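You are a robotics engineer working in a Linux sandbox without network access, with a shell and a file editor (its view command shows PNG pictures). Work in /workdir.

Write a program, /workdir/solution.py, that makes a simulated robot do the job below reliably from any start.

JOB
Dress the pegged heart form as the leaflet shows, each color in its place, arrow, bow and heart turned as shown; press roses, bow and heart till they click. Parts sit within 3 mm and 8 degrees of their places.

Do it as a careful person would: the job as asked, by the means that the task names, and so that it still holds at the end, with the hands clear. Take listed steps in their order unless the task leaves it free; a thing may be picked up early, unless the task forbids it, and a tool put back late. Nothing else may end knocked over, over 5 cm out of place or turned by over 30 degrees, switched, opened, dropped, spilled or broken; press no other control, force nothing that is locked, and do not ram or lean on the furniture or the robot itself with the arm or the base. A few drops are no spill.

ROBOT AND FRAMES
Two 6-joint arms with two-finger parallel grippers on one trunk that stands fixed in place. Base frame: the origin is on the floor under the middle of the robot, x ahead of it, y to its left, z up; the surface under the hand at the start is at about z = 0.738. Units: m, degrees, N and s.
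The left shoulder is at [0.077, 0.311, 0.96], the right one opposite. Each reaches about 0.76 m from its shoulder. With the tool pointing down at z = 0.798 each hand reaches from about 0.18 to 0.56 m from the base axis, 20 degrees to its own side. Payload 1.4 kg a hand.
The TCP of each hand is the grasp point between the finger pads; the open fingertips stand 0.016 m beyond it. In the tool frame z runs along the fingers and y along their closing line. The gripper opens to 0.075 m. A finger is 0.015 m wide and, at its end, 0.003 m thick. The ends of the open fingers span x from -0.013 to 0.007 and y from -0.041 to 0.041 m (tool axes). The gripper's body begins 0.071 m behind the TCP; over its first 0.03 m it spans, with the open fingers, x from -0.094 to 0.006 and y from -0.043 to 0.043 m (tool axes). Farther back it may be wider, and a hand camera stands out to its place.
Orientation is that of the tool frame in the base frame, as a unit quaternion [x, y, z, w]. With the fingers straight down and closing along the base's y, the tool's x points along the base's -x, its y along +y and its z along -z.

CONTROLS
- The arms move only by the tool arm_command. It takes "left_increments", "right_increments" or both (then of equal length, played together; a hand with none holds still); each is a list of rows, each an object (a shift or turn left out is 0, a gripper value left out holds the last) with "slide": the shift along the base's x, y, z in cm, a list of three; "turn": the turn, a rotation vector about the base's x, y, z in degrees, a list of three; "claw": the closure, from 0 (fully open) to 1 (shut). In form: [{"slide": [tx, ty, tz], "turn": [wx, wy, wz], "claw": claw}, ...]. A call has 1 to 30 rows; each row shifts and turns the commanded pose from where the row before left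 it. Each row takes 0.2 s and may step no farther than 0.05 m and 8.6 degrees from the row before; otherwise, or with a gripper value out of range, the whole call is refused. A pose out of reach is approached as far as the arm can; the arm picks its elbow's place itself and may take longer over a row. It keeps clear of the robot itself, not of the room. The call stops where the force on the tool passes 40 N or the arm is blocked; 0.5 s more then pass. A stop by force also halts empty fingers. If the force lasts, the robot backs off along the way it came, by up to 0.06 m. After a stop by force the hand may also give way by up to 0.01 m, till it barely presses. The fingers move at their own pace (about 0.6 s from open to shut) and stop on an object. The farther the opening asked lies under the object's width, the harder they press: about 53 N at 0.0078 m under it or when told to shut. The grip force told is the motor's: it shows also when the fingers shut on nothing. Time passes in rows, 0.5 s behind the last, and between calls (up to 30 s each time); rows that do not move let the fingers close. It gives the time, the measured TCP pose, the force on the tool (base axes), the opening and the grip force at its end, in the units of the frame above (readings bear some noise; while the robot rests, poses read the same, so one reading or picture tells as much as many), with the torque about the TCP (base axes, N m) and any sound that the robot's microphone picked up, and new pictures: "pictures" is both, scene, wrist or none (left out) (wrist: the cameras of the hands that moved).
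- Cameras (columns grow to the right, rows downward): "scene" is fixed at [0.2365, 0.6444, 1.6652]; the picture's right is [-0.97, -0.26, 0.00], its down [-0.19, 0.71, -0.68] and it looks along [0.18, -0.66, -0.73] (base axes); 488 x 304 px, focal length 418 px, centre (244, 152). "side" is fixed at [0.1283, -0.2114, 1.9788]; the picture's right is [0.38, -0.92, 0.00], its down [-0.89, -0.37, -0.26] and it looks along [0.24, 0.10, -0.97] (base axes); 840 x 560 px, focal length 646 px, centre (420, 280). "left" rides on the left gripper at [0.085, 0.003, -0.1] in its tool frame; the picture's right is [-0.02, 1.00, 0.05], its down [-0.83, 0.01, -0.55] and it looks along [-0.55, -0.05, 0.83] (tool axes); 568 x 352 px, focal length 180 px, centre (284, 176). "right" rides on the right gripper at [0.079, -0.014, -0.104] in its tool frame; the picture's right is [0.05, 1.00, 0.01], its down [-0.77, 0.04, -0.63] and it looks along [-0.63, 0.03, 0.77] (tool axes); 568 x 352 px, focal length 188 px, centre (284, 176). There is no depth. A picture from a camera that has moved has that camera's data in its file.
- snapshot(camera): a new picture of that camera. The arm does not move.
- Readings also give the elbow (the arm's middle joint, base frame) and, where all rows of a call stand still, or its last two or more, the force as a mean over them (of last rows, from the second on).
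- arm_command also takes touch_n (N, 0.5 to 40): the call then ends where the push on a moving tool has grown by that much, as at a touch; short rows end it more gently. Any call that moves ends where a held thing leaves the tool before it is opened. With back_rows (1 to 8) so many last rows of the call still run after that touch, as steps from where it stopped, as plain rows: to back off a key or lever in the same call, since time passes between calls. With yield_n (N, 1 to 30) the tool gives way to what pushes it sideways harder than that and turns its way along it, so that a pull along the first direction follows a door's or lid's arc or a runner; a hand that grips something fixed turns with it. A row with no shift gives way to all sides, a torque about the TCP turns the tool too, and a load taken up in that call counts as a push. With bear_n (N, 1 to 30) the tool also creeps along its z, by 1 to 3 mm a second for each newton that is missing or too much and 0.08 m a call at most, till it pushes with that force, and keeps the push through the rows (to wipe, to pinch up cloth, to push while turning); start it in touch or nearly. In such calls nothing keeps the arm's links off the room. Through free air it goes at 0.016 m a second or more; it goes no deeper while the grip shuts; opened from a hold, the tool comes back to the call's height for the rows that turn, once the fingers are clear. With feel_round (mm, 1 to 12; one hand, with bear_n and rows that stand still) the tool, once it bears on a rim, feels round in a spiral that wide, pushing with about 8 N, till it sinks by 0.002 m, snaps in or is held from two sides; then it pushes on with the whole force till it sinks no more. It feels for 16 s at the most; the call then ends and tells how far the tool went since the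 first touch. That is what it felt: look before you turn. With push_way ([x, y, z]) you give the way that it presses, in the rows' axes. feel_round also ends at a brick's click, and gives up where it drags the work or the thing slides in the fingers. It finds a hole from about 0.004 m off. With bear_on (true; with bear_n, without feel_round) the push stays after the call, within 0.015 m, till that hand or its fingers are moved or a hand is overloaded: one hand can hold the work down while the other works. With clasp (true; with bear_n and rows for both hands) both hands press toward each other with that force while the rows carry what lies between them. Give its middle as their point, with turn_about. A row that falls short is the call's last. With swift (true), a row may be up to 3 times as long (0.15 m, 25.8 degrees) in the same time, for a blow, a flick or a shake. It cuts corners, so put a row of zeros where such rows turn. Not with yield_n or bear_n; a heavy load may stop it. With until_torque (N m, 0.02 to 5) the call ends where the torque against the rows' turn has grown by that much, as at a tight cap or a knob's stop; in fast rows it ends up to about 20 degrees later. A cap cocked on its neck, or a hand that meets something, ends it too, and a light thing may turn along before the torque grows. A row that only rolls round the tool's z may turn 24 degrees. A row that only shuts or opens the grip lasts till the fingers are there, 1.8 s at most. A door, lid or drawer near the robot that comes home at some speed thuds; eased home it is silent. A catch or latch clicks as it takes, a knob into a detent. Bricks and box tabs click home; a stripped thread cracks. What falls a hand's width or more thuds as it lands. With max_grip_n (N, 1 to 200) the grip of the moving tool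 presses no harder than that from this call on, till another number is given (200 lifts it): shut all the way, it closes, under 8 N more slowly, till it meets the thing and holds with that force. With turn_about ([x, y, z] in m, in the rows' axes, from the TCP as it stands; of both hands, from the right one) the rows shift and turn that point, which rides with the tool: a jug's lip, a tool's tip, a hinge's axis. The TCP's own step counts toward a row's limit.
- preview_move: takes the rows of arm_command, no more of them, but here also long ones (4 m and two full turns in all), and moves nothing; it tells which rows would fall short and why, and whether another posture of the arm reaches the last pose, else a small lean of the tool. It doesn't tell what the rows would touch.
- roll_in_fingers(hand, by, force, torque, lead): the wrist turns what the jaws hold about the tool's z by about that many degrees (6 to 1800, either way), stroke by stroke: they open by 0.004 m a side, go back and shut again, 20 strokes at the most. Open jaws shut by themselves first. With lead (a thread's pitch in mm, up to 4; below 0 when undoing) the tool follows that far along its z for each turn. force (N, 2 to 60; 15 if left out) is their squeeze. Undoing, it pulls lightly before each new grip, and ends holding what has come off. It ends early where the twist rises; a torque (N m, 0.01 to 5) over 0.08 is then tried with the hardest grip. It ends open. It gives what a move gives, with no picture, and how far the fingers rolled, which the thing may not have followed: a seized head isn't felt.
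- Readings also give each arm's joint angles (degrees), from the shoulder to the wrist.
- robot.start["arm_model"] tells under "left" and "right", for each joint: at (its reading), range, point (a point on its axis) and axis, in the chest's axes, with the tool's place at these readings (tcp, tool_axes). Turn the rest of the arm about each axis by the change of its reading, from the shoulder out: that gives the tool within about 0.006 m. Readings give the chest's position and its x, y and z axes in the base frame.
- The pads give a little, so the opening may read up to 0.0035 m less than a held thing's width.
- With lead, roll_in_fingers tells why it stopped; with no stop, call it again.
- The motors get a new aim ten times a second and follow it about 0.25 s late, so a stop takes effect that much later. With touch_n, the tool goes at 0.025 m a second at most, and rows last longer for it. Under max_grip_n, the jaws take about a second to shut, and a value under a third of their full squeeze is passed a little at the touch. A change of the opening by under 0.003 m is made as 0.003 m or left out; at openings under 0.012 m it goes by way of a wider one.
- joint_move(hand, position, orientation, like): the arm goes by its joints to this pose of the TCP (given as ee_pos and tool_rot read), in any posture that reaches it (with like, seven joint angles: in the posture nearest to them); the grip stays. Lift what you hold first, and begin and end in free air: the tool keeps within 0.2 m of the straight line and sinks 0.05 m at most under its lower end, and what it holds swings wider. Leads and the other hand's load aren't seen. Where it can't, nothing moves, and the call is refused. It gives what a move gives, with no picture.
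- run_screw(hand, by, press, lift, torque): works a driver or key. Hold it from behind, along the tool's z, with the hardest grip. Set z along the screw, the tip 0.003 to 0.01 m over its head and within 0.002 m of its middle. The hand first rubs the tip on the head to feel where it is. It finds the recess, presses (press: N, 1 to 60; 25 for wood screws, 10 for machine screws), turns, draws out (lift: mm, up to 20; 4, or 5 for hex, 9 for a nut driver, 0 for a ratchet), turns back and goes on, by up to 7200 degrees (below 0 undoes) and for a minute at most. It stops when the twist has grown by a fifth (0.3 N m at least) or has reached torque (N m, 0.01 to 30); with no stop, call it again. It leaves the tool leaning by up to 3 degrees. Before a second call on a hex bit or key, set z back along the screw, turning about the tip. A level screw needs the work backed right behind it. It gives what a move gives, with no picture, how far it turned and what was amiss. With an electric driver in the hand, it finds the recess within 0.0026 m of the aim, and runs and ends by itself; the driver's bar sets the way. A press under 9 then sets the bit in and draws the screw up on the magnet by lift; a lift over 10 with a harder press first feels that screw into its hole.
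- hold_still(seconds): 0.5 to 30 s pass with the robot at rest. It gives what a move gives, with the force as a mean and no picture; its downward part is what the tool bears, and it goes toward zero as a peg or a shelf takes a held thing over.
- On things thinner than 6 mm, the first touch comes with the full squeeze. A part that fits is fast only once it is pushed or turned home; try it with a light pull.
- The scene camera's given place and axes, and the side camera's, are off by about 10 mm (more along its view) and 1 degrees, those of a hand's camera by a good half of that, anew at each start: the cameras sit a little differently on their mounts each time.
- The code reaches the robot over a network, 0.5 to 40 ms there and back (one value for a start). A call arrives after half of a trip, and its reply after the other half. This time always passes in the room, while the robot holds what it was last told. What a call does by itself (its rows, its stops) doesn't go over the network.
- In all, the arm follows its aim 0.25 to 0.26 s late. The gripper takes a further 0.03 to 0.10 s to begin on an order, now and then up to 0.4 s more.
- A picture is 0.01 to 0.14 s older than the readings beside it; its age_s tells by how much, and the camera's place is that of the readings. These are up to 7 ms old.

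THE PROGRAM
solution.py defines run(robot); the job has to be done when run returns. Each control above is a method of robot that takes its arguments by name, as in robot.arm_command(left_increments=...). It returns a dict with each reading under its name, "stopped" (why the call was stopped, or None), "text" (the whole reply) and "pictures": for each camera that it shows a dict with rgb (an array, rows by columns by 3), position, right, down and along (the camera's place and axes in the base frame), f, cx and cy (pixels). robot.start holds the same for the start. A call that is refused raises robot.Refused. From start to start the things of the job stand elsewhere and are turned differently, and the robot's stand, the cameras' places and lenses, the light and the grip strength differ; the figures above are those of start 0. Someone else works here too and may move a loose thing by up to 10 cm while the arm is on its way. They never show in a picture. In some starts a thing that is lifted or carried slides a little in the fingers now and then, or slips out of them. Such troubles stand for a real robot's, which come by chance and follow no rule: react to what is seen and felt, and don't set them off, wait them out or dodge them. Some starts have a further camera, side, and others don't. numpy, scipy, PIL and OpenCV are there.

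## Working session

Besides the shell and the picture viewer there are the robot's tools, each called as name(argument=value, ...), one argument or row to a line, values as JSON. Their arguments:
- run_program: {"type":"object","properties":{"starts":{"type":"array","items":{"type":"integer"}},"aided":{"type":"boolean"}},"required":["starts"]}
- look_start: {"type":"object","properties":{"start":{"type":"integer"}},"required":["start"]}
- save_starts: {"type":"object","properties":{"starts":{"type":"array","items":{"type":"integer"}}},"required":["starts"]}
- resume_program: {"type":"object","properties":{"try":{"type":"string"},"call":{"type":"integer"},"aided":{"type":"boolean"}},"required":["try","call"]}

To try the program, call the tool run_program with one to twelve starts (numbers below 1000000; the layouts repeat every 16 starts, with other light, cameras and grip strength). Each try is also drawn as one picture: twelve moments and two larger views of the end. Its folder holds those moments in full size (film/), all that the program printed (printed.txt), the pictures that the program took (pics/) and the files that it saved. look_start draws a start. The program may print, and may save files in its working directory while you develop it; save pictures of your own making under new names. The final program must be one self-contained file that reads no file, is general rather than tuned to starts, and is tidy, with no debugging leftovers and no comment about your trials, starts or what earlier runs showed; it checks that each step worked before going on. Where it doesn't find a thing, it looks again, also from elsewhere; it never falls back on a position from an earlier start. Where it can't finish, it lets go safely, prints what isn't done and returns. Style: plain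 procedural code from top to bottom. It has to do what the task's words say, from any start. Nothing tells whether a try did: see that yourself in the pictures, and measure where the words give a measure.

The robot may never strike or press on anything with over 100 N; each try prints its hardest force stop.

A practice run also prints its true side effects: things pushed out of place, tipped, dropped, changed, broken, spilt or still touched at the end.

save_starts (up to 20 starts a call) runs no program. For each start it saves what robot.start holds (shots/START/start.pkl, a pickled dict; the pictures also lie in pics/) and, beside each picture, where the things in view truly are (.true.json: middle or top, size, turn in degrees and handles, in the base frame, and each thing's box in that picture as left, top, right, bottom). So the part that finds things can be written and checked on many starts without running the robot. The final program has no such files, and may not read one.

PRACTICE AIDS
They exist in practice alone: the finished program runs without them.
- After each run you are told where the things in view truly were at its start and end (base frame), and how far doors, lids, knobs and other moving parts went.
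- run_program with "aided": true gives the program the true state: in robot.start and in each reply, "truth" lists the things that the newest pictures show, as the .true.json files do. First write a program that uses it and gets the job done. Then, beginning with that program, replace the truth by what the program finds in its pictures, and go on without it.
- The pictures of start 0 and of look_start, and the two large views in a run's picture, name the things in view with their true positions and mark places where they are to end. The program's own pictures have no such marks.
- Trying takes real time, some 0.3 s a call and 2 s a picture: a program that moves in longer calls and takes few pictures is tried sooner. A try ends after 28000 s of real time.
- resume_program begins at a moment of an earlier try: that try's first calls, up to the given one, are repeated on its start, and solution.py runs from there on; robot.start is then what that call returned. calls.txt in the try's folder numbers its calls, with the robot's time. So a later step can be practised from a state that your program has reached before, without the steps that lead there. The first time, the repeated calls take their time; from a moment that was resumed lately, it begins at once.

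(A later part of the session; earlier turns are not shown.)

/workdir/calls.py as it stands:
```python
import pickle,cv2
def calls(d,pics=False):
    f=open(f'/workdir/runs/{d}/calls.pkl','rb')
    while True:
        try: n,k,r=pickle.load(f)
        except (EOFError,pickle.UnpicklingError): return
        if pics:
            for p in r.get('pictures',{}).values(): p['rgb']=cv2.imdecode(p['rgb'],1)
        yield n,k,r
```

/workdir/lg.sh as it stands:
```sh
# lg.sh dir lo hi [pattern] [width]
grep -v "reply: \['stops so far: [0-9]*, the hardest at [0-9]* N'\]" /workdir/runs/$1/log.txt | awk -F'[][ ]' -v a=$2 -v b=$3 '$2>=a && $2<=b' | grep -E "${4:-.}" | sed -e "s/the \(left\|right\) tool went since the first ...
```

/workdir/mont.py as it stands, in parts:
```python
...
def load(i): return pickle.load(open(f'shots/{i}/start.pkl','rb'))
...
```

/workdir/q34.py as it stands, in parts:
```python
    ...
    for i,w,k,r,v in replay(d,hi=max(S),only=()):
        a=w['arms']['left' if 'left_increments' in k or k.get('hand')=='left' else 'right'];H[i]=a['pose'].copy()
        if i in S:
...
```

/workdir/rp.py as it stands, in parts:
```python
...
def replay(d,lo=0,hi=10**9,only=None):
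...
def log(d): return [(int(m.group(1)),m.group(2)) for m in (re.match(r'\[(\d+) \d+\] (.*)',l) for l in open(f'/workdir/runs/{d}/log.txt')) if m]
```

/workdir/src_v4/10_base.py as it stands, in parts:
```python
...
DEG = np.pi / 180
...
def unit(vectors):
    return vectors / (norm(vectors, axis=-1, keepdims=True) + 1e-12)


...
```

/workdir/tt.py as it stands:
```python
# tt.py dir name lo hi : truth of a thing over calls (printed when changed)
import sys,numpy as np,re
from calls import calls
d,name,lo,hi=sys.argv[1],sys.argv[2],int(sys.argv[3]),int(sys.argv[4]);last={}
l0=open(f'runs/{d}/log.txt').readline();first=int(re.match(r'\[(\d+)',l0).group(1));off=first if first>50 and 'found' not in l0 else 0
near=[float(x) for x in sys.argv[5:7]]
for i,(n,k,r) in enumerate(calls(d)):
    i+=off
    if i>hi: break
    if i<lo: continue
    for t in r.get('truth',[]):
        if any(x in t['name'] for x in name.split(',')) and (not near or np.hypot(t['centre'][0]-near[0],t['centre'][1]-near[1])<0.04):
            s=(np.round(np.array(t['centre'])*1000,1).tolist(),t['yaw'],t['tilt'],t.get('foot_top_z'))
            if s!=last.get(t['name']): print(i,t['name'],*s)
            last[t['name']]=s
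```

```bash
cd /workdir; ./lg.sh 027_start8 413 425 '=====|sight|down|steer|width|reply' 150; python3 tt.py 027_start8 bow 413 425; echo; ./lg.sh 027_start11 263 285 '=====|sight|grip|set down|reply' 160; ./lg.sh 027_start11 515 522 'mounted|LOWERED' 160; echo; ./lg.sh 027_start12 301 480 '=====|grip|form|LOWERED|felt|before' 130 | head -24; ./lg.sh 027_start12 301 480 'dab' 100 | awk 'NR%8==1 || NR>101' | head -18
```

```text
[413 852] ===== bow [ 66.38 -15.46] R tilt23>23 roll-84>-74 w21 x1 bank20 =35.6
[413 852] ===== relay bow [ 66.38 -15.46] R tilt35>35 roll-7>40 w70 x-0 bank0 =9.3 [33.03 19.04] 0.0
[415 868] sight [4.16 4.78 0.68] 0.6076 [10.2 6.02 -3.04 0.38] 0.9105
[416 870] sight [-0.23 -0.45 -0.24] 0.8509 [ 1.62 0.13 -0.59 0.03] 0.8824
[417 872] sight [ 0.19 -2.17 -0.44] 0.8867 [ 1.05 -1.71 -0.18 -0.19] 0.8841
[417 872] down [-0.49 -1.1 17.41 0.07 0.1 -0.21]
[418 873] steered 1 [0. 0.95 0. 0.92 0.41 0.03]
[420 876] steered 2 [0. 0.48 0. 0.3 0.21 0.01]
[421 878] width 0.0234 0.0697
413 ribbon bow [661.0, -145.0, 761.0] -80.0 0 [0.745, 0.776]
421 ribbon bow [665.0, -138.0, 806.0] -83.0 19 [0.786, 0.825]
422 ribbon bow [657.0, -144.0, 761.0] -83.0 0 [0.745, 0.776]
423 ribbon bow [657.0, -144.0, 761.0] -82.0 0 [0.745, 0.776]

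[263 539] ===== relay cream rose [33.92 15.05] L tilt-20>42 roll-24>-2 =2.2 [33.2 7.4] 0.0
[267 560] sight [-0.69 -1.86 0.03] 1.3791 [-0.89 -1.03 1.56 0.16] 0.8333
[268 562] sight [ 0.8 -0.63 0.08] 1.4086 [ 0.55 0.03 2. -0.84] 0.8556
[269 564] sight [-0.35 -0.16 0. ] 1.4207 [-0.38 0.82 2.47 -1.12] 0.8381
[270 565] grip [-0.39 0.03 -0.05] 1.4833 [-0.88 0.12 1.9 0. -0.12 -0. ] 0.9012 slide 0.8074 0.0435 true tilt 62 yaw 45.0 mine 62.0
[273 572] grip [0.21 0.35 0.35] 1.3984 [-1.23 0.19 0.84 0. -0.17 -0. ] 0.759 slide 0.4376 0.0435 true tilt 2 yaw 80.0 mine 1.2
[274 574] reply: ['the force on the tool passed its limit at 40 N (the readings are from after the stop)
[278 582] grip [ 0.38 -0.03 0.04] 1.4323 [ 0. 0.13 0.8 0. -0.12 -0. ] 0.8659 slide 0.167 0.0435 true tilt 63 yaw 45.0 mine 62.4
[280 585] set down [-2.02 -1.18 1.64 -0.17 0.42 0.16] [ 0.4 -1.2 1.3]
[520 1083] LOWERED 0 [-1.01 1.06 -0.35 -0.43 2.24 0.22] [-0.6 -0.7 3.3]
[522 1086] mounted arrow 0 [] -1.0

[301 655] ===== cream rose [54.92 9.89] L tilt45>45 roll-5>-34 =3.7
[309 671] grip [0.16 1.32 0.4 ] 1.4004 [ 0.37 1.37 -0.01 0. -0.1 0. ] 0.5972 slide 1.5839 0.0403 true tilt 0 yaw 135.0 mine 0.0
[312 678] grip [-0.28 0.91 -0.64] 1.4017 [-1.1 -0.08 0.17 -0. -0.04 -0. ] 0.5753 slide 0.2304 0.0403 true tilt 2 yaw 61.0 mine 1.0
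[312 678] form [ 1.01 -0.67 0.6 -0.35 -0.32 0.28] 0.8846
[313 680] grip [-0.01 -0.16 -0.02] 1.4008 [-2.25 -0.02 0.61 0. 0.05 -0. ] 0.6389 slide 0.1288 0.0403 true tilt 1 yaw 62.0 mine 0.4
[313 680] form [-3.64 -1.28 1.03 -0.22 -0.36 -0.44] 0.7871
[313 680] before [0.78 3.53 4.08 0.66 0.33 0.4 ]
[337 743] felt [ 1.2 -5.23 -2.99] 0
[339 744] grip [0. 0. 0.] 1.3878 [-0.88 -0.02 -0.21 0. -0.07 0. ] 0.5753 slide 0.4301 0.04 true tilt 6 yaw 58.0 mine 7.0
[339 744] form [-2.1 -0.12 -1.46 0.02 -0.36 0.03] 0.733
[339 744] LOWERED 0 [ 4.36 -7.67 9.48 -7.02 1.12 -2.78] [-0.5 -0.3 1.1]
[340 746] grip [0.12 0.52 0.31] 1.4337 [-1.6 -0.2 0.45 0. -0.01 -0. ] 0.6667 slide 0.2226 0.04 true tilt 1 yaw 61.0 mine 0.3
[340 746] form [ 2.75 0.52 -0.25 -0.24 -0.33 0.03] 0.75
[340 746] before [-3.93 -0.23 3.63 -0.01 0.25 -0.31]
[375 833] felt [ 3.02 -3.34 -2.78] 0
[377 835] grip [ 0.02 -0.1 0.38] 1.3952 [-3.1 -0.16 0.3 0. -0.08 -0. ] 0.5479 slide 0.2319 0.04 true tilt 10 yaw 59.0 mine 10.7
[377 835] form [-0.99 -0.14 -1.4 0.07 -0.33 0.19] 0.6792
[377 835] LOWERED 1 [ 6.22 -6.29 9.16 -10.08 -3.46 -2.3 ] [-0.8 1. 2.4]
[378 836] grip [0.16 0.36 0.43] 1.4367 [-4.42 -0.3 1.58 0. 0.05 0. ] 0.4658 slide 0.3923 0.04 true tilt 1 yaw 61.0 mine 0.7
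[378 836] form [ 0.98 -0.36 0.52 -0.21 -0.29 -0.16] 0.794
[378 836] before [ 0.81 4.2 11.39 -0.3 -0.13 -0.07]
[428 954] felt [ 4.07 -2.49 -2.81] 0
[430 956] grip [0.03 0.04 0.8 ] 1.3706 [-1.66 0.19 0.62 -0. -0.02 -0. ] 0.507 slide 0.5101 0.04 true tilt 9 yaw 58.0 mine 10.8
[430 956] form [-0.87 0.1 -1.35 -0.02 -0.43 0.15] 0.7579
[320 690] dab [0. 0.] [-0.15 0.11 -1.72] 0.7
[328 708] dab [ 0.32 -1.94] [-0.07 -2.44 -2.16] 3.5
[346 755] dab [0. 0.] [ 0.14 0.23 -1.09] 2.9
[354 772] dab [1.11 1.17] [ 1.9 1.92 -2.02] 1.6
[362 790] dab [-2.18 -0.5 ] [-2.59 -0.08 -2.65] 2.1
[370 807] dab [-1.87 -3.46] [-1.35 -3.99 -1.17] 2.3
[391 858] dab [0.74 1.25] [ 0.53 1.67 -1.68] 2.9
[399 876] dab [-0.9 -2.66] [-1.78 -1.4 -2.7 ] 3.2
[407 893] dab [-0.23 -3.25] [ 1.21 -4.03 -1.45] 2.2
[415 910] dab [-2.77 -0.31] [-2.72 -1.7 -1.28] 0.8
[423 928] dab [1.46 0.03] [ 3.27 -0.39 -1.85] 2.2
[444 979] dab [0.86 1.63] [-2.78 1.62 -2.01] 3.1
[452 997] dab [-1.55 -1.86] [-3.27 0.41 -2.75] 3.6
[457 1008] dab [-1.44 -1.47] [-0.65 -0.54 -1.64] 3.9
[458 1010] dab [-2.13 -1.7 ] [-3.3 -2.87 -5.57] 1.3
[477 1052] dab [0. 0.] [-0.98 0.06 -6. ] 1.4
```

```bash
cd /workdir && cat > q50.py <<'X'
from rp import *
import os
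D=pickle.load(open('dabs.pkl','rb')) if os.path.exists('dabs.pkl') else {}
for d in sys.argv[1:]:
    if d in D: continue
    E=[];cur=None
    for n,l in log(d):
        if l.startswith('====='): cur=dict(l=l,dabs=[],rounds=0,d=d,n=n);E.append(cur)
        if l.startswith('before'): cur['rounds']+=1;cur['last']=len(cur['dabs'])
        if l.startswith('dab'): cur['dabs'].append((n,*[np.array(x.split(),float) for x in re.findall(r'\[([^\]]*)\]',l)]))
    E=[e for e in E if e['dabs']];M={e['dabs'][-1][0]:e for e in E}
    for i,w,k,r,v in replay(d,only=()):
        if i in M:
            a=w['arms']['left' if 'left_increments' in k else 'right'];M[i].update(ray=a['pose'][:3,3]-[0,0,.02]-(a['pose']@a['mount'])[:3,3],joints=a['joints'])
    D[d]=E
pickle.dump(D,open('dabs.pkl','wb'))
R=[]
for E in D.values():
    for e in E:
        u=unit(e['ray'][:2]);p=e['dabs'][-1][2];lv=[x[2][2] for x in e['dabs'][e['last']:-1]]
        R.append(('rose' not in e['l'],np.degrees(np.arcsin(-unit(e['ray'])[2])),p[:2]@u,p[1]*u[0]-p[0]*u[1],len(e['dabs']),np.median(lv) if lv else np.nan,p[2]))
        if len(e['dabs'])>7: print(e['d'],e['n'],e['l'][6:70],np.array(R[-1][1:]).round(1),(e['joints']/DEG)[[2,4]].round())
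R=np.array(R,float)
for tag,m in(('flat',R[:,0]>0),('el<20',(R[:,0]==0)&(R[:,1]<20)),('20-33',(R[:,0]==0)&(R[:,1]>=20)&(R[:,1]<33)),('>33',(R[:,0]==0)&(R[:,1]>=33))):
    print(tag,m.sum(),'mean',np.nanmean(R[m,1:],0),'sd',np.nanstd(R[m,1:],0))
X
python3 q50.py 025_start6 026_start{13,1,3,10} 027_start{8,9,11,12,14,15}; ./lg.sh 027_start15 145 190 'dab|pressed|felt|LOWERED' 110 | sed -n 8,16p
```

```text
026_start1 255 pink rose [50.58 16.09] R tilt45>45 roll1>44 =4.0 [14.8  1.   0.3 11.  -2.3 -7.7] [-18.  34.]
026_start3 233 cream rose [58.18 11.7 ] L tilt25>25 roll6>-60 =1.5 [35.7 -1.  -0.4 19.   3.2 -4.5] [ 12. -23.]
027_start8 239 cream rose [23.91 21.11] L tilt20>20 roll-66>-45 =3.0 [40.  -1.4 -1.  21.   3.2 -4.2] [-11. -11.]
027_start9 131 red rose [ 24.27 -10.82] L tilt45>45 roll-56>-27 =4.8 [13.9 -3.  -0.4  8.  -0.2 -3.8] [-43. -24.]
027_start9 379 bow [ 40.57 -53.95] R tilt10>10 roll-66>-76 w21 x-0 bank0 =3.8 [45.6 -0.6 -2.2  8.  -0.4 -8. ] [  9. -10.]
027_start11 541 heart [ 46.47 -42.42] R tilt10>10 roll40>-53 w44 x-6 bank0 =0.8 [ 48.1   0.6  -1.4  14.   -5.2 -11.5] [-16.  -6.]
027_start12 301 cream rose [54.92  9.89] L tilt45>45 roll-5>-34 =3.7 [ 12.8   3.6  -2.4 103.   -2.2  -5.6] [-38. -31.]
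027_start15 136 red rose [39.54 21.5 ] L tilt30>30 roll1>3 =2.1 [29.9  0.1 -0.2 17.   nan -7.7] [-39.  -1.]
flat 22 mean [43.91 -0.9  -0.19  3.14 -1.61 -8.32] sd [10.35  0.91  1.66  3.14  1.75  1.24]
el<20 11 mean [15.07 -0.77 -0.55 12.82 -0.97 -5.68] sd [ 2.09  1.81  0.86 28.67  1.04  1.54]
20-33 40 mean [27.67 -0.91 -0.24  2.3  -0.32 -6.61] sd [3.13 1.02 0.59 2.77 1.17 1.36]
>33 69 mean [37.04 -0.41 -0.11  2.28 -0.07 -7.05] sd [2.26 0.95 0.83 3.27 1.46 1.41]
[158 315] dab [ 0.87 -2.02] [-0.17 0.82 -0.08] 5.0
[159 317] dab [ 0.87 -2.02] [-0.16 0.8 -0.17] 5.8
[160 319] dab [ 0.87 -2.02] [ 7.21 -13.34 -4.75] 0.3
[166 327] pressed 38 [ 1.2 -3.1 1.1] -3.1168 False
[167 329] dab [ 0.87 -2.02] [ 1.83 -3.29 -0.97] 3.9
[168 332] dab [ 0.42 -2. ] [ 0.11 -0.24 -1.09] 3.0
[169 334] dab [ 0.24 -2.07] [ 0.19 -0.38 -0.83] 2.8
[170 336] dab [ 0.32 -2.26] [-1.42 -2.09 -0.55] 3.9
[171 338] dab [ 0.69 -2.1 ] [ 0.03 -2.16 -0.54] 2.6
```

```bash
cd /workdir && ls src && wc -l src/* && cat src/70_handle.py
```

```text
10_base.py
15_shapes.py
20_arm.py
25_space.py
30_vision.py
40_calib.py
45_survey.py
50_parts.py
55_find.py
60_plan.py
70_handle.py
80_job.py
   114 src/10_base.py
    87 src/15_shapes.py
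   221 src/20_arm.py
   146 src/25_space.py
   212 src/30_vision.py
   140 src/40_calib.py
   109 src/45_survey.py
   115 src/50_parts.py
   259 src/55_find.py
   237 src/60_plan.py
   260 src/70_handle.py
   137 src/80_job.py
  2037 total

# ---------------------------------------------------------------- handling

PLAY = {"rose": (0.5, 0.01), "heart": (0.7, 6), "bow": (0.7, 6), "arrow": (0.7, 3)}    # likely pitch and yaw in the fingers


def is_clear(kind, agreement, share):
    """Whether colours and outline fit as well as they do on a part that stands level."""
    return agreement > 0.1 and (agreement + 2 * share > 1.5 if kind == "rose" else share > 0.33)


def sight_part(world, view, part, reach, wary):
    """Measures a lying part afresh. Tells whether it still lies there; if wary, only where that is plain to see."""
    view, spread = unhidden(world, view, part), np.r_[reach / 2, reach / 2, 2.5 * MM, LYING[part["kind"]][3:5], 5 * DEG]
    rough, agreement, area = fit_colours(world, part["name"], part["pose"], [view], reach, np.diag(spread[:3]))
    pose, share = max((fit_part(world, part["kind"], start, [view], spread, (4, 2.5, 1.5), frame(start[:3, 3]))
                       for start in (part["pose"], rough)), key=lambda fit: fit[1])
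    note("sight", show(between(part["pose"], rough))[:3], agreement, show(between(part["pose"], pose))[[0, 1, 2, 5]], share)  #D
    shot(world, view, [(part["kind"], pose)], "sight")  #D
    if area == 0:    # it is hidden from the camera
        return not wary
    level = lean(pose) < 15 * DEG
    if agreement < 0.15 or (part["kind"] != "rose" and share < 0.5) or (wary and level and not is_clear(part["kind"], agreement, share)):
        return False
    part["pose"] = pose if share > 0.3 and level else rough
    return True


def vanished(world, view):
    """The loose parts in whose places the picture shows bare ground."""
    masks = [cover(view, [carry(part["pose"], corners) for _, corners in pieces_of(world, part["kind"])]) * view["free"]
             for part in loose_parts(world)]
    return [part for part, mask in zip(loose_parts(world), masks)
            if best_views([view], middle_of(world, part["name"], part["pose"]), 1)
            and (material(view, "ground") * mask).sum() > 0.8 * mask.sum() + 30]


def check_grip(world, arm, fresh=False):
    """Measures how the part sits in the fingers, when it is freshly gripped or has slid.

    Gives the picture, and whether the part was seen well in it."""
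    view, part = look(arm), arm["load"]
    if arm["width"] < 8 * MM:
        raise RuntimeError("the " + part["name"] + " has left the fingers")
    upward, seen = arm["pose"][2, :3], in_hand(view)
    ahead = unit(np.cross([0, 1, 0], upward))
    pivot = frame([0, 0, 0], np.array([ahead, np.cross(upward, ahead), upward]).T)
    spread = np.array([3 * MM, 3 * MM, 2 * MM, 0.01 * DEG, *np.multiply(PLAY[part["kind"]], DEG)])
    rough, agreement, _ = fit_colours(world, part["name"], arm["grip"], [seen], 0.012, (pivot[:3, :3] * spread[:3]).T)
    grip, share = max((fit_part(world, part["kind"], start, [seen], spread, (4, 2.5, 1.5), pivot)
                       for start in (arm["grip"], rough)), key=lambda fit: fit[1])
    slide = norm(project(seen, ends_of(world, part, grip)) - project(seen, ends_of(world, part, arm["grip"])), axis=1).max()
    note("grip", show(between(inv(pivot) @ arm["grip"], inv(pivot) @ rough))[:3], agreement, show(between(inv(pivot) @ arm["grip"], inv(pivot) @ grip)), share, "slide", slide, arm["width"], true_tilt(world, part))  #D
    if fresh or slide > (3.5 if part["kind"] == "bow" else 1.5):
        arm["grip"], part["pose"] = grip, arm["pose"] @ grip
    return view, is_clear(part["kind"], agreement, share)


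def lift(world, arm):
    """Lifts the held part, after drawing it out from under whatever overhangs it."""
    tool, blocks = arm["pose"], obstacles(world, arm)
    balls = np.vstack([hand_balls(tool, arm["width"]), part_balls(arm["load"]["kind"], arm["load"]["pose"], world["scale"])])
    enough = np.minimum(gaps_to(blocks, balls) - 1 * MM, 4 * MM)

    def crowding(step):
        ways = [step / 2] + [step + (withdrawn(tool, height) - tool)[:3, 3] for height in np.linspace(0, 0.04, 6)]
        gaps = np.min([gaps_to(blocks, balls + np.r_[way, 0]) for way in ways], 0)
        return (enough - gaps).clip(0).sum() + 0.1 * norm(step)
    step = min(np.vstack([np.zeros(3), turned((0.015, 0.003), (0.03, 0.003))[::2]]), key=crowding)
    if step.any():
        note("drawn out", step / MM)  #D
        glide(arm, frame(step) @ tool, 0.007, rest=0)
    glide(arm, frame(step) @ withdrawn(tool, 0.04), rest=0)


def pick(world, move):
    """Picks a part up. Tells whether it lay as expected; if not, it has been looked for again."""
    arm, part = move["arm"], move["part"]
    park(world, other_arm(world, arm))
    tool, lever = part["pose"] @ move["hold"], LEVERS[part["kind"]] / 3
    arm["plan"] = tool
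    travel(world, arm, withdrawn(tool, 0.05), best_opening(world, arm, part, tool, move["width"]), 2, picture=True)
    # Where the open fingers barely fit round the part, they halt over it to take aim.
    halt = 0.017 * (move["width"] > OPENING - 0.012)
    for height, reach in ((0.025, 0.016), (halt, 0.008), (None, 0.006)):
        view, wary = look(arm), reach > 0.01 and world["doubts"] < 2
        gone = vanished(world, view) if sight_part(world, view, part, reach, wary) else [part]
        world["doubts"] = world["doubts"] + 1 if gone else 0
        if gone:
            note("GONE", [each["name"] for each in gone])  #D
            look_again(world, gone)
            return False
        tool = part["pose"] @ move["hold"]
        if height is not None:
            glide(arm, withdrawn(tool, height), 0.007, rest=2, picture=True)
    note("down", show(between(tool, arm["pose"])))  #D
    if halt:
        steer(arm, np.eye(4), raised(tool, halt), lever, 0.8 * MM)
    steer(arm, np.eye(4), tool, lever, (3 if part["kind"] == "rose" else 1.6) * MM)
    if norm(between(tool, arm["pose"])[:3]) > 8 * MM:
        raise RuntimeError("the hand does not get to the " + part["name"])
    stay(arm, 4, width=0, picture=True)
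    if abs(arm["width"] + MM - move["width"]) > 7 * MM:
        note("width", arm["width"], move["width"])  #D
        raise RuntimeError("the fingers did not close on the " + part["name"])
    arm.update(load=part, grip=grip_on(part["kind"], arm["pose"], part["pose"]), origin=part["pose"], clicks=0)
    check_grip(world, arm, fresh=True)
    lift(world, arm)
    return True


def locate_place(world, view, place):
    """Where this picture shows a place on the form, which may have been pushed a little."""
    form, share = fit_work(world, view, world["form"], world["form"] @ place)
    for radius in (7 * MM, 14 * MM):
        if share < 0.6:
            starts = [frame(shift) @ world["form"] for shift in layers(circle(radius, count=8), 0)]
            form, share = max([fit_work(world, view, start, start @ place) for start in starts] + [(form, share)],
                              key=lambda fit: fit[1])
    note("form", show(between(world["form"] @ place, form @ place)), share)  #D
    if share < 0.4:
        raise RuntimeError("the form is not where it was")
    move_form(world, nudged(world["form"], between(world["form"], form) * [1, 1, 0, 0, 0, 1]))
    return form @ place


def feel_for_peg(arm, drop):
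    """Lets the part down by the shoulder, then feels round till it sinks onto its peg."""
    point, shoulder = arm["load"]["pose"][:3, 3], np.eye(6)[1]
    start = np.where(shoulder, arm["joints"] + friction(arm, arm["joints"]), arm["aim"])
    command(arm, np.linspace(start, start - shoulder * drop / motion_matrix(arm, arm["joints"], point)[2, 1], 6), touching=True)
    note("lowered", ((arm["pose"] @ arm["grip"])[:3, 3] - point) / MM, drop, arm["force"])  #D
    point = (arm["pose"] @ arm["grip"])[:3, 3]  #D
    play(arm, [{}] * 3, bear_n=14, feel_round=10, push_way=[0, 0, -1])
    note("felt", ((arm["pose"] @ arm["grip"])[:3, 3] - point) / MM, arm["clicks"])  #D
    reset_aim(arm)


def press(arm, sunk=np.inf):
    """Pushes the held part straight down; where it sinks below a height, harder and harder. Tells whether it clicked."""
    joints, aim = arm["joints"], arm["aim"]
    give = motion_matrix(arm, joints, arm["load"]["pose"][:3, 3])[2] / STIFFNESS
    for force in (12, 19, 26, 32, 38):
        stopped = command(arm, [(arm["aim"] + joints - force * give) / 2] + [joints - force * give] * 3, touching=True)
        if stopped or arm["clicks"] or arm["load"]["pose"][2, 3] > sunk:
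            break
    note("pressed", force, arm["force"], (arm["load"]["pose"][2, 3] - sunk) / MM, arm["clicks"] > 0)  #D
    if not stopped:
        command(arm, np.linspace(arm["aim"], joints if arm["clicks"] else aim, 4)[1:], touching=True)
    return arm["clicks"] > 0


def dab(arm, spot):
    """Lifts the held part a little and sets it lightly down on a spot, by the shoulder and the wrist alone."""
    point, joints, shoulder = arm["load"]["pose"][:3, 3], arm["joints"], np.eye(6)[1]
    effect, drag = motion_matrix(arm, joints, point)[:3] * [0, 1, 0, 1, 1, 0], friction(arm, joints)
    change, here = np.linalg.lstsq(effect, spot - point, rcond=1e-6)[0], np.where(shoulder, joints, arm["aim"])
    lead, rise = (1 - shoulder) * drag * np.sign(change) * (np.abs(change) > 0.03 * DEG), shoulder * MM / effect[2, 1]
    over, on = here + change - shoulder * drag + 4 * rise, here + change + shoulder * drag
    return command(arm, [np.where(shoulder, over, here)] + [over + lead] * 3 + [on + z * rise for z in (1.5, -1.5, -5, -8)],
                   touching=True)


def dab_for_peg(arm, top, view, count):
    """Sets the held part down where the peg's top most likely is, again and again, till it sinks and is pressed home.

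    The place is least sure along the camera's line of sight. Tells whether the part clicked."""
    flat, ahead = arm["load"]["kind"] != "rose", unit((top - view["camera"][:3, 3])[:2])
    grid = box(np.arange(-7, 7, 0.2), np.arange(-5, 5, 0.2), (0,))[:, :2]
    spots = top[:2] + (grid - [0.8 * flat, 0]) * MM @ [ahead, [-ahead[1], ahead[0]]]
    chances, heights = (1 + norm(grid / [1.7, 1.1], axis=1) ** 2 / 8) ** -5, [top[2] - 1 * MM]
    for _ in range(count):
        level = np.median(heights)
        if dab(arm, np.r_[spots[chances.argmax()], level]) or arm["clicks"]:
            break
        point = arm["load"]["pose"][:3, 3]
        note("dab", (spots[chances.argmax()] - top[:2]) / MM, (point - top) / MM, arm["force"][2])  #D
        if point[2] < level - 2.2 * MM and press(arm, level - 4.5 * MM):
            break
        heights.append(point[2])
        chances *= 1 - 0.9 * np.exp(-(norm(spots - point[:2], axis=1) / ((0.85 if flat else 1.3) * MM)) ** 2)
    return arm["clicks"] > 0


def seat(world, move):
    """Puts the held part on its peg and presses it home."""
    arm, part, size = move["arm"], move["part"], world["scale"] * MM
    place, arm["plan"] = inv(world["form"]) @ move["goal"], move["goal"] @ inv(arm["grip"])
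    travel(world, arm, withdrawn(arm["plan"], 0.045), rest=2, picture=True)
    view, clear = check_grip(world, arm)
    if not clear:
        raise RuntimeError("the " + part["name"] + " sits askew in the fingers")
    goal, arrow = locate_place(world, view, place), part["kind"] == "arrow"
    for attempt in range(7 if arrow else 4):
        glide(arm, raised(goal @ inv(arm["grip"]), 0.018), 0.007, picture=True)
        view = check_grip(world, arm, fresh=attempt == 2)[0]
        top = raised(locate_place(world, view, place), PEG_TOP * size)
        top[:2, 3] += world["chance"].normal(0, 0.7 * MM * (attempt > 1), 2)
        note("before", show(between(top, part["pose"])))  #D
        steer(arm, arm["grip"], top, LEVERS[part["kind"]], 0.5 * MM, 6 * MM)
        if arrow or not dab_for_peg(arm, top[:3, 3], view, 16 + 12 * attempt):
            feel_for_peg(arm, max(part["pose"][2, 3] - top[2, 3] + 6 * MM, 0))
        if arm["clicks"]:
            return
        view = check_grip(world, arm)[0]
        goal = locate_place(world, view, place)
        note("LOWERED", attempt, show(between(goal, part["pose"])), arm["force"])  #D
        shot(world, view, [(part["kind"], part["pose"]), ("peg", goal)], "low")  #D
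        misses = ends_of(world, part, part["pose"]) - ends_of(world, part, goal)
        if misses[:, 2].max() > (4.5 + 2 * attempt * arrow) * MM:
            # It rests on the peg's top, which tells how far from the camera it is.
            ray = unit(part["pose"][:3, 3] - view["camera"][:3, 3])
            part["pose"][:3, 3] += ray * np.clip(0.7 * (PEG_TOP * size - misses[:, 2].max()) / ray[2], -3 * MM, 3 * MM)
            arm["grip"] = inv(arm["pose"]) @ part["pose"]
        elif norm(misses[:, :2].mean(0)) < 3 * MM and (misses[:, 2].min() < 4.5 * MM if arrow else press(arm)):
            return
    raise RuntimeError("the " + part["name"] + " does not go home")


def let_go(world, arm):
    part, arm["load"] = arm["load"], None
    stay(arm, 3, width=best_opening(world, arm, part, arm["pose"], arm["width"]))
    glide(arm, withdrawn(arm["pose"], 0.05), picture=True)


def set_down(world, arm, goal, rest):
    """Lets the held part go at a pose on the board or the table, and sees whether it comes to rest as expected."""
    part = arm["load"]
    tool = arm["plan"] = goal @ inv(arm["grip"])
    travel(world, arm, withdrawn(tool, 0.04), rest=2, picture=True)
    check_grip(world, arm)
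    for step, short in ((0.007, 6 * MM), (0.003, 0), (0.002, 0)):
        gap = part_balls(part["kind"], part["pose"], world["scale"])[:, 2].min() - ground_height(world, tool[:3, 3])
        if gap > short + 2 * MM:
            glide(arm, frame([*tool[:2, 3], arm["pose"][2, 3] - gap + short], tool[:3, :3]), step, touching=not short)
    note("set down", show(between(goal, part["pose"])), arm["force"])  #D
    let_go(world, arm)
    part["pose"] = rest
    if max(lean(rest), lean(arm["origin"])) > 15 * DEG or not sight_part(world, look(arm), part, 0.016, wary=True):
        look_again(world, [part])


def slide_form(world, arm, tool, shift):
    """Takes the form by its band and slides it over the board."""
    note("===== slide form", arm["name"], tool[:3, 3], shift / MM)  #D
    park(world, other_arm(world, arm))
    travel(world, arm, withdrawn(tool, 0.05), best_opening(world, arm, None, tool, 2 * HALF_BAND * MM), 2)
    glide(arm, tool, 0.007, rest=2)
    steer(arm, np.eye(4), tool, 0.02, 2 * MM)
    stay(arm, 4, width=0)
    tool, goal = arm["pose"], frame(shift + 2 * MM * UP) @ arm["pose"]
    glide(arm, goal, 0.004, rest=2)
    steer(arm, np.eye(4), goal, 0.1, 2.5 * MM)
    move_form(world, nudged(world["form"], between(world["form"], arm["pose"] @ inv(tool) @ world["form"]) * [1, 1, 0, 0, 0, 1]))
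    let_go(world, arm)
    views = study(world, arm, world["form"][:3, 3], 0.04, 3)
    find_form_again(world, views)
    for view in views:
        locate_place(world, view, np.eye(4))
```

```bash
cd /workdir && cat src/80_job.py src/60_plan.py
```

```text
# ---------------------------------------------------------------- the job

def is_done(world, step):
    return any(part.get("step") == step for part in world["parts"])


def relay(world, move):
    note("===== relay", describe(move), move["goal"][:2, 3] * 100, lean(move["goal"]) / DEG)  #D
    if pick(world, move):
        set_down(world, move["arm"], move["goal"], move["rest"])


def make_way(world, parts, target):
    """Brings one of these parts to where it can be taken better, or else clears a neighbour away."""
    neighbours = [each for each in loose_parts(world) if each["name"] != parts[0]["name"]
                  and norm(each["pose"][:3, 3] - parts[0]["pose"][:3, 3]) < 0.11]
    for part in parts + sorted(neighbours, key=lambda each: norm(each["pose"][:3, 3] - parts[0]["pose"][:3, 3])):
        if move := relay_move(world, part, target):
            return relay(world, move)
    raise RuntimeError("no way to take the " + parts[0]["name"])


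def mount(world, move, step):
    """Seats the held part, lets it go and checks it. An arrow that is not down on its pegs stays a loose part."""
    part = move["part"]
    seat(world, move)
    part.update(step=step, place=place_of(world, step[1]))
    let_go(world, move["arm"])
    part["pose"], view = world["form"] @ part["place"], look(move["arm"])
    if is_astray(world, [view], part):
        if part["kind"] != "arrow":
            raise RuntimeError("the " + part["name"] + " is not seen in its place")
        part["pose"] = arrow_on_form(world, view, part, part["pose"])
        del part["step"], part["place"]


def work_on(world, step):
    """Does the next thing that a step of the leaflet needs."""
    name, target = step[0], world["form"] @ place_of(world, step[1])
    parts = [part for part in loose_parts(world) if part["name"] == name]
    if not parts:
        raise RuntimeError("no " + name + " in sight")
    doubtful = [part for part in parts if lean(part["pose"]) > 15 * DEG and not part["seen close"]]
    move = min(filter(None, (direct_move(world, part, part["pose"], target) for part in parts)),
               key=lambda move: move["cost"], default=None)
    move and note("=====", describe(move))  #D
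    if move is None and doubtful:
        look_again(world, doubtful[:1])
    elif move is None:
        make_way(world, parts, target)
    elif move["cost"] > 7 and (easier := relay_move(world, move["part"], target)) and easier["cost"] + 3 < move["cost"]:
        relay(world, easier)
    elif pick(world, move):
        mount(world, move, step)


def free_hands(world):
    """Puts down what a hand still holds, and lifts the hands clear."""
    for arm in world["arms"].values():
        part = arm["load"]
        if part and "place" not in part and arm["width"] > 8 * MM:
            glide(arm, raised(arm["pose"], 0.04))
            set_down(world, arm, arm["origin"], arm["origin"])
        if arm["load"] or arm["pose"][2, 3] < world["table"] + 0.09:
            let_go(world, arm)


def explore(world):
    """Measures the arms and finds form, board, leaflet and parts."""
    views = get_bearings(world)
    map_room(world, views)
    find_parts(world, views)


def look_over(world):
    """Looks at the finished work from several sides."""
    middle = world["form"][:3, 3]
    views = study(world, nearest_arm(world, middle), middle, 0.05, 5)
    astray = [part for part in world["parts"] if is_astray(world, views, part)]
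    forget(world, astray)
    if astray:
        raise RuntimeError("the " + astray[0]["name"] + " is not in its place")


def dress_form(world):
    """Always works on the first of the leaflet's steps that is not done, and takes stock after every mishap."""
    patience, shaken, slide = 110, False, form_slide(world)
    while patience > 0:
        patience -= 1
        try:
            if shaken:
                free_hands(world)
                take_stock(world)
                shaken = False
            save_world(world)  #D
            steps = [step for step in STEPS if not is_done(world, step)]
            if slide:
                slide_form(world, *slide)
            elif steps:
                work_on(world, steps[0])
            else:
                return look_over(world)
        except world["mishaps"] as mishap:
            print("Trying again:", mishap)
            note("MISHAP", mishap)  #D
            patience, shaken = patience - 4, True
        slide = None
        for arm in world["arms"].values():
            arm["failures"] += [arm["plan"]] * (shaken and arm["plan"] is not None)
            arm["plan"] = None


def attempt(world, action, *arguments):
    """Tries an action up to three times. Tells whether it went through."""
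    for _ in range(3):
        try:
            action(world, *arguments)
            return True
        except world["mishaps"] as mishap:
            print("Held up:", mishap)
    return False


def run(robot):
    robot = wrap_robot(robot)  #D
    world = dict(arms={name: new_arm(robot, name) for name in ("left", "right")}, furniture=[], parts=[],
                 form=frame([0, 0, TABLE_HEIGHT + 0.028]), table=TABLE_HEIGHT + 0.04, doubts=0,
                 chance=np.random.default_rng(1), mishaps=(RuntimeError, robot.Refused))
    if attempt(world, explore):
        attempt(world, dress_form)
        attempt(world, free_hands)
    for arm in world["arms"].values():
        attempt(world, park, arm)
    undone = [step[0] for step in STEPS if not is_done(world, step)]
    print("Not done: " + ", ".join(undone) if undone else "The form is dressed.")

# ---------------------------------------------------------------- choosing grasps

# Ways to grip the flat parts: the point between the fingers (mm), the fingertips' height, the hand's heading
# in the part's frame, the part's width there, and a cost.
GRIPS = {"heart": [((0, 0), 4, 0, 45, 5), ((-6.2, 3.3), 4, 44.4, 44, 0), ((6.2, 3.3), 4, -44.4, 44, 0),
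                   ((0, 9), 4, 90, 51, 0.8)],
         "bow": [((0, 0), 6.5, 0, 21, 0), ((0, 0), 6.5, 15, 21, 0.4), ((0, 0), 6.5, -15, 21, 0.4),
                 ((0, -8), 5, 90, 68.5, 1.5), ((24.7, -3.5), 6, -32, 20, 2.5), ((-24.7, -3.5), 6, 32, 20, 2.5)],
         "arrow": [((x, 0), 3.5, 0, 16.4, 0) for x in (0, 25, -25, 45, -45, 65, -65)],
         "form": [((a + b) / 2, -15, np.arctan2(*(b - a)[::-1]) / DEG, 2 * HALF_BAND, 0)
                  for a, b in zip(PEGS[[1, 2, 3, 4, 9, 10, 11, 12]], PEGS[[2, 3, 4, 5, 10, 11, 12, 13]])]}
BANKS = {"form": (0,), "heart": (0,), "bow": (0, 15, -15, 20, -20), "arrow": (0, 9, -9)}    # banked, the hand reaches farther


def yaws_at(arm, point):
    """The ways that the hand can face over a point."""
    return (np.round(bearing(arm, point) / (15 * DEG)) + np.arange(-7, 8)) * 15 * DEG


def grasps(world, arm, kind, pose):
    """Tool poses that hold a part which lies so, each with the part's width there and a cost."""
    size = world["scale"] * MM
    if kind != "rose":
        for ((x, y), tip, yaw, width, cost), back, tilt, bank in itertools.product(
                GRIPS[kind], (0, 180), np.arange(-20, 46, 5) * DEG, np.array(BANKS[kind]) * DEG):
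            height = tip * MM + 7 * MM * abs(np.sin(tilt)) + width * size / 2 * abs(bank)
            turn = tool_turn((yaw + back) * DEG, tilt, bank)
            if width * size < OPENING - 4 * MM:
                middle = [x * size, y * size, height] + tool_turn((yaw + back) * DEG, 0, bank)[:, 2] * -15 * MM * np.cos(tilt)
                yield pose @ frame(middle, turn), width * size, cost + ((tilt / DEG - 5) / 30) ** 2 + abs(bank / DEG) / 1.5
        return
    point = carry(pose, UP * BLOOM_HEIGHT * size)
    ground = part_balls("rose", pose, world["scale"])[:, 2].min()
    if np.sin(lean(pose)) < 0.2:
        yaws = yaws_at(arm, point)
    else:
        yaws = np.arctan2(pose[1, 2], pose[0, 2]) + np.array([0, np.pi])
    for yaw, tilt in itertools.product(yaws, [-45, -38, *range(-30, 46, 5), 48]):
        tool = frame(point + [np.clip(PLATE_FRONT + 0.02 - point[0], 0, 4 * MM), 0, 0], tool_turn(yaw, tilt * DEG))
        sunk = ground + 4 * MM - carry(tool, FINGER[:, :3])[:, 2].min()
        back = max(sunk / np.cos(tilt * DEG), 6 * MM if tilt > 40 else 0)
        yield tool @ frame([0, 0, -back]), BLOOM_WIDTH * size, 0


def opening_for(width):
    return min(width + 12 * MM, OPENING)


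def best_opening(world, arm, part, tool, width):
    """The opening that leaves the fingers the most room, both inside and outside."""
    blocks, joints = obstacles(world, arm, (part, *world["arms"].values())), readings_for(arm, tool)

    def crowding(opening):
        gaps = np.r_[(opening - width) / 2, gaps_to(blocks, arm_balls(arm, joints, opening)[:2 * len(FINGER)])]
        return np.exp(-gaps / (4 * MM)).sum() + 2 * opening
    return min(np.linspace(opening_for(width), OPENING, 12), key=crowding)


def withdrawn(tool, height):
    """The tool pose lifted, and if it is close to the robot's base plate, also moved away from that."""
    return frame([height * (tool[0, 3] < PLATE_FRONT + 0.035), 0, height]) @ tool


def awkwardness(arm, blocks, tool, width):
    """The cost of coming down to a tool pose; infinite where the arm can't."""
    joints = readings_for(arm, tool)
    room = np.minimum(joints - LOWEST, HIGHEST - joints) - np.array([2, 2, 2, 4, 4, 4]) * DEG
    if room.min() < 0:
        return np.inf
    balls = arm_balls(arm, joints, opening_for(width))
    gaps = gaps_to(blocks, balls)
    near, lifts = blocks[gaps < 0.06], [(withdrawn(tool, height) - tool)[:, 3] for height in (0.012, 0.025, 0.04)]
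    # The robot itself keeps the hand off its plate, as if the fingers were wide open.
    gaps[1] = min(gaps[1], gaps_to(blocks[1:2], hand_balls(chain(arm, joints)[0], OPENING))[0] - 1.5 * MM)
    if gaps.min() < 1 * MM or min(gaps_to(near, balls + lift).min() for lift in lifts) < 1 * MM:
        return np.inf
    failures = sum(np.exp(-norm(between(tool, pose) / np.repeat([0.04, 20 * DEG], 3)) ** 2) for pose in arm["failures"])
    # A stretched elbow counts most, as the arm then can't be steered finely.
    return (3 * np.exp(-gaps / (4 * MM)).sum() + 2 * failures + np.exp(-room / (10 * DEG)) @ [1, 1, 12, 1, 1, 1]
            + 0.3 * (joints[5] / (90 * DEG)) ** 2 + (joints[4] / (40 * DEG)) ** 2)


def holds(world, arm, part, pose):
    """The ways for an arm to pick up a part that lies so, cheapest first: cost, tool pose, width."""
    blocks, best = obstacles(world, arm, (part, *world["arms"].values())), {}
    for index, (tool, width, cost) in enumerate(grasps(world, arm, part["kind"], pose)):
        cost += awkwardness(arm, blocks, tool, width)
        key = tuple(np.round(pose[:3, 2] @ tool[:3, :3] * 20)) if part["kind"] == "rose" else index
        if cost < best.get(key, (np.inf,))[0]:
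            best[key] = cost, tool, width
    return sorted(best.values(), key=lambda hold: hold[0])


def setting(arm, blocks, kind, grip, width, target):
    """The best way to bring a held part to a target: the cost, and the part's pose, which for a rose may be turned."""
    targets = [target]
    if kind == "rose":
        ahead = heading(target @ inv(grip)) + np.pi
        targets = [nudged(target, np.r_[0, 0, 0, 0, 0, yaw - ahead]) for yaw in yaws_at(arm, target[:3, 3])]
    return min(((awkwardness(arm, blocks, each @ inv(grip), width), each) for each in targets), key=lambda way: way[0])


def slant_of(grip):
    """The hand's tilt at which a rose that it holds so is upright."""
    return np.arctan2(-grip[0, 2], -grip[2, 2])


def grip_on(kind, tool, pose):
    """How a part that lies so will sit in the fingers; a flat one turns its sides square to them."""
    grip = inv(tool) @ pose
    if kind in ("rose", "bow"):
        return grip
    pivot = frame(10 * MM * UP)
    return pivot @ frame([0, 0, 0], rotation_of(np.cross(grip[:3, 2], unit(grip[:3, 2] * [1, 0, 1])))) @ inv(pivot) @ grip


def handicap(kind, grip):
    """The cost of seating a part that is held so: the camera has to see a rose's socket under the bloom and the arrow's
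    nearer hole, and a bow stays level only between level fingers."""
    slant = slant_of(grip) / DEG
    if kind == "rose":
        return ((slant - 22) / (18 if slant > 22 else 10)) ** 2 if 3 < slant < 50 else np.inf
    return ((grip[0, 3] + 0.045) / 0.04) ** 2 if kind == "arrow" else 40 * abs(grip[1, 2])


def direct_move(world, part, pose, target):
    """The best way for one arm to take a part from a pose to its place, or None."""
    moves = []
    for arm in world["arms"].values() if lean(pose) < 15 * DEG else ():
        blocks = obstacles(world, arm, (part, *world["arms"].values()))
        for cost, tool, width in holds(world, arm, part, pose):
            grip = grip_on(part["kind"], tool, pose)
            cost += handicap(part["kind"], grip)
            if cost < min([move["cost"] for move in moves], default=np.inf):
                extra, goal = setting(arm, blocks, part["kind"], grip, width, target)
                if extra < np.inf:
                    moves.append(dict(cost=cost + extra, arm=arm, part=part, hold=inv(pose) @ tool, width=width, goal=goal))
    return min(moves, key=lambda move: move["cost"], default=None)


def free_spots(world, part):
    """Level poses on the board or the table with room round them for this part, in random order."""
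    kind, chance = part["kind"], world["chance"]
    blocks = obstacles(world, world["arms"]["left"], (part, *world["arms"].values()))[1:]
    low, high = world["board outline"].min(0) - 0.12, world["board outline"].max(0) + 0.12
    for _ in range(4000):
        pose = resting(world, kind, np.r_[chance.uniform(low, high), 0], spin(2, chance.uniform(0, 2 * np.pi)))
        balls = part_balls(kind, pose, world["scale"])
        rim = cv2.convexHull(np.float32(balls[:, :2]))[:, 0]
        depths = np.array([depth_in(world["board outline"], point) for point in rim])
        if ((depths.min() > 0.012 or depths.max() < -0.012) and gaps_to(blocks, balls).min() > 0.022
                and min(depth_in(world["table outline"], point) for point in rim) > 0.05):
            yield pose


def laying(world, arm, blocks, part, grip, width, spot):
    """The best way to set a held part down at a spot: the cost, its pose when let go, and that in which it will lie.

    A rose is set upright; one that is upset is turned far enough to tip onto its side."""
    if part["kind"] != "rose":
        return awkwardness(arm, blocks, spot @ inv(grip), width), spot, spot
    upset, slant, ways = lean(part["pose"]) > 115 * DEG, slant_of(grip), [(np.inf, spot, spot)]
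    tilts = np.sign(slant) * np.array([48, 42, 36, 30]) * DEG if upset else slant - np.sign(slant) * np.array([0, 6]) * DEG
    for tilt, turn in itertools.product(tilts, np.arange(-100, 101, 25) * DEG):
        pose = resting(world, "rose", spot[:3, 3], tool_turn(bearing(arm, spot[:3, 3]) + turn, tilt) @ grip[:3, :3])
        if lean(pose) < 103 * DEG:
            cost = awkwardness(arm, blocks, raised(pose, 2 * MM) @ inv(grip), width)
            cost += (lean(pose) / (80 * DEG)) ** 6 if upset else lean(pose) / (4 * DEG)
            tipped = spin(2, np.arctan2(pose[1, 2], pose[0, 2])) @ spin(1, 62 * DEG)
            ways.append((cost, pose, resting(world, "rose", spot[:3, 3], tipped) if upset else spot))
    return min(ways, key=lambda way: way[0])


def onward_cost(world, part, pose, target):
    """How hard it will be to go on with a part that lies so."""
    if lean(pose) > 15 * DEG:
        return min([cost + (slant_of(inv(tool) @ pose) / (30 * DEG)) ** 2 for arm in world["arms"].values()
                    for cost, tool, _ in holds(world, arm, part, pose)], default=np.inf)
    move = direct_move(world, part, pose, target)
    if move:
        return move["cost"]
    off = between(pose, target)
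    return 30 + 30 * norm(off[:3]) + 10 * abs(off[5]) * (part["kind"] != "rose")


def relay_move(world, part, target):
    """The best way to put a part down where it can be taken better, or None."""
    pose, takings, moves = part["pose"], [], []
    for arm in world["arms"].values():
        blocks = obstacles(world, arm, (part, *world["arms"].values()))
        takings += [(cost, arm, blocks, tool, width) for cost, tool, width in holds(world, arm, part, pose)[:25]]
    for spot in itertools.islice(free_spots(world, part), 250 if takings else 0):
        best = dict(cost=np.inf)
        for cost, arm, blocks, tool, width in sorted(takings, key=lambda taking: taking[0]):
            if cost + 1 < best["cost"] and norm((spot[:3, 3] - arm["base"])[:2]) < 0.66:
                extra, goal, rest = laying(world, arm, blocks, part, grip_on(part["kind"], tool, pose), width, spot)
                if cost + extra < best["cost"]:
                    best = dict(cost=cost + extra, arm=arm, part=part, hold=inv(pose) @ tool, width=width, goal=goal, rest=rest)
        least = min([move["cost"] for move in moves], default=np.inf)
        if best["cost"] < np.inf:
            best["cost"] += 2 * norm(spot[:3, 3] - part["pose"][:3, 3])
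            best["cost"] += onward_cost(world, part, best["rest"], target) if best["cost"] < least else 0
            moves.append(best)
        if len(moves) > 20 and least < 25:
            break
    return min([move for move in moves if move["cost"] < np.inf], key=lambda move: move["cost"], default=None)


def place_of(world, spot):
    return frame(np.array(spot[:3]) * world["scale"] * MM, spin(2, spot[3]))


def hardship(world):
    """The cost of the place on the form that is hardest to reach."""
    costs = []
    for name, spot in STEPS:
        kind, target = name.split()[-1], world["form"] @ place_of(world, spot)
        costs.append(min([cost + handicap(kind, inv(tool) @ target) for arm in world["arms"].values()
                          for cost, tool, _ in holds(world, arm, dict(kind=kind), target)], default=100))
    return max(costs)


def form_slide(world):
    """The best way to slide the form a little so that its places are easier to reach: arm, tool pose, shift; or None."""
    present, moves = hardship(world), []
    things = world["furniture"] + [bulk for part in world["parts"] for bulk in blocks_of(part["kind"], part["pose"], world["scale"])]
    for shift in layers(circle(0.03, count=8), 0) if present > 6 else ():
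        after = dict(world, form=frame(shift) @ world["form"])
        if gaps_to(things, part_balls("form", after["form"], world["scale"])).min() > 0.012 and (cost := hardship(after)) < present - 1:
            for arm in world["arms"].values():
                blocks = obstacles(after, arm, world["arms"].values())
                moves += [(3 * cost + extra + awkwardness(arm, blocks, frame(shift) @ tool, width), arm, tool, shift)
                          for extra, tool, width in holds(world, arm, dict(kind="form"), world["form"])]
    best = min(moves, key=lambda move: move[0], default=[np.inf])
    return best[1:] if best[0] < np.inf else None
```

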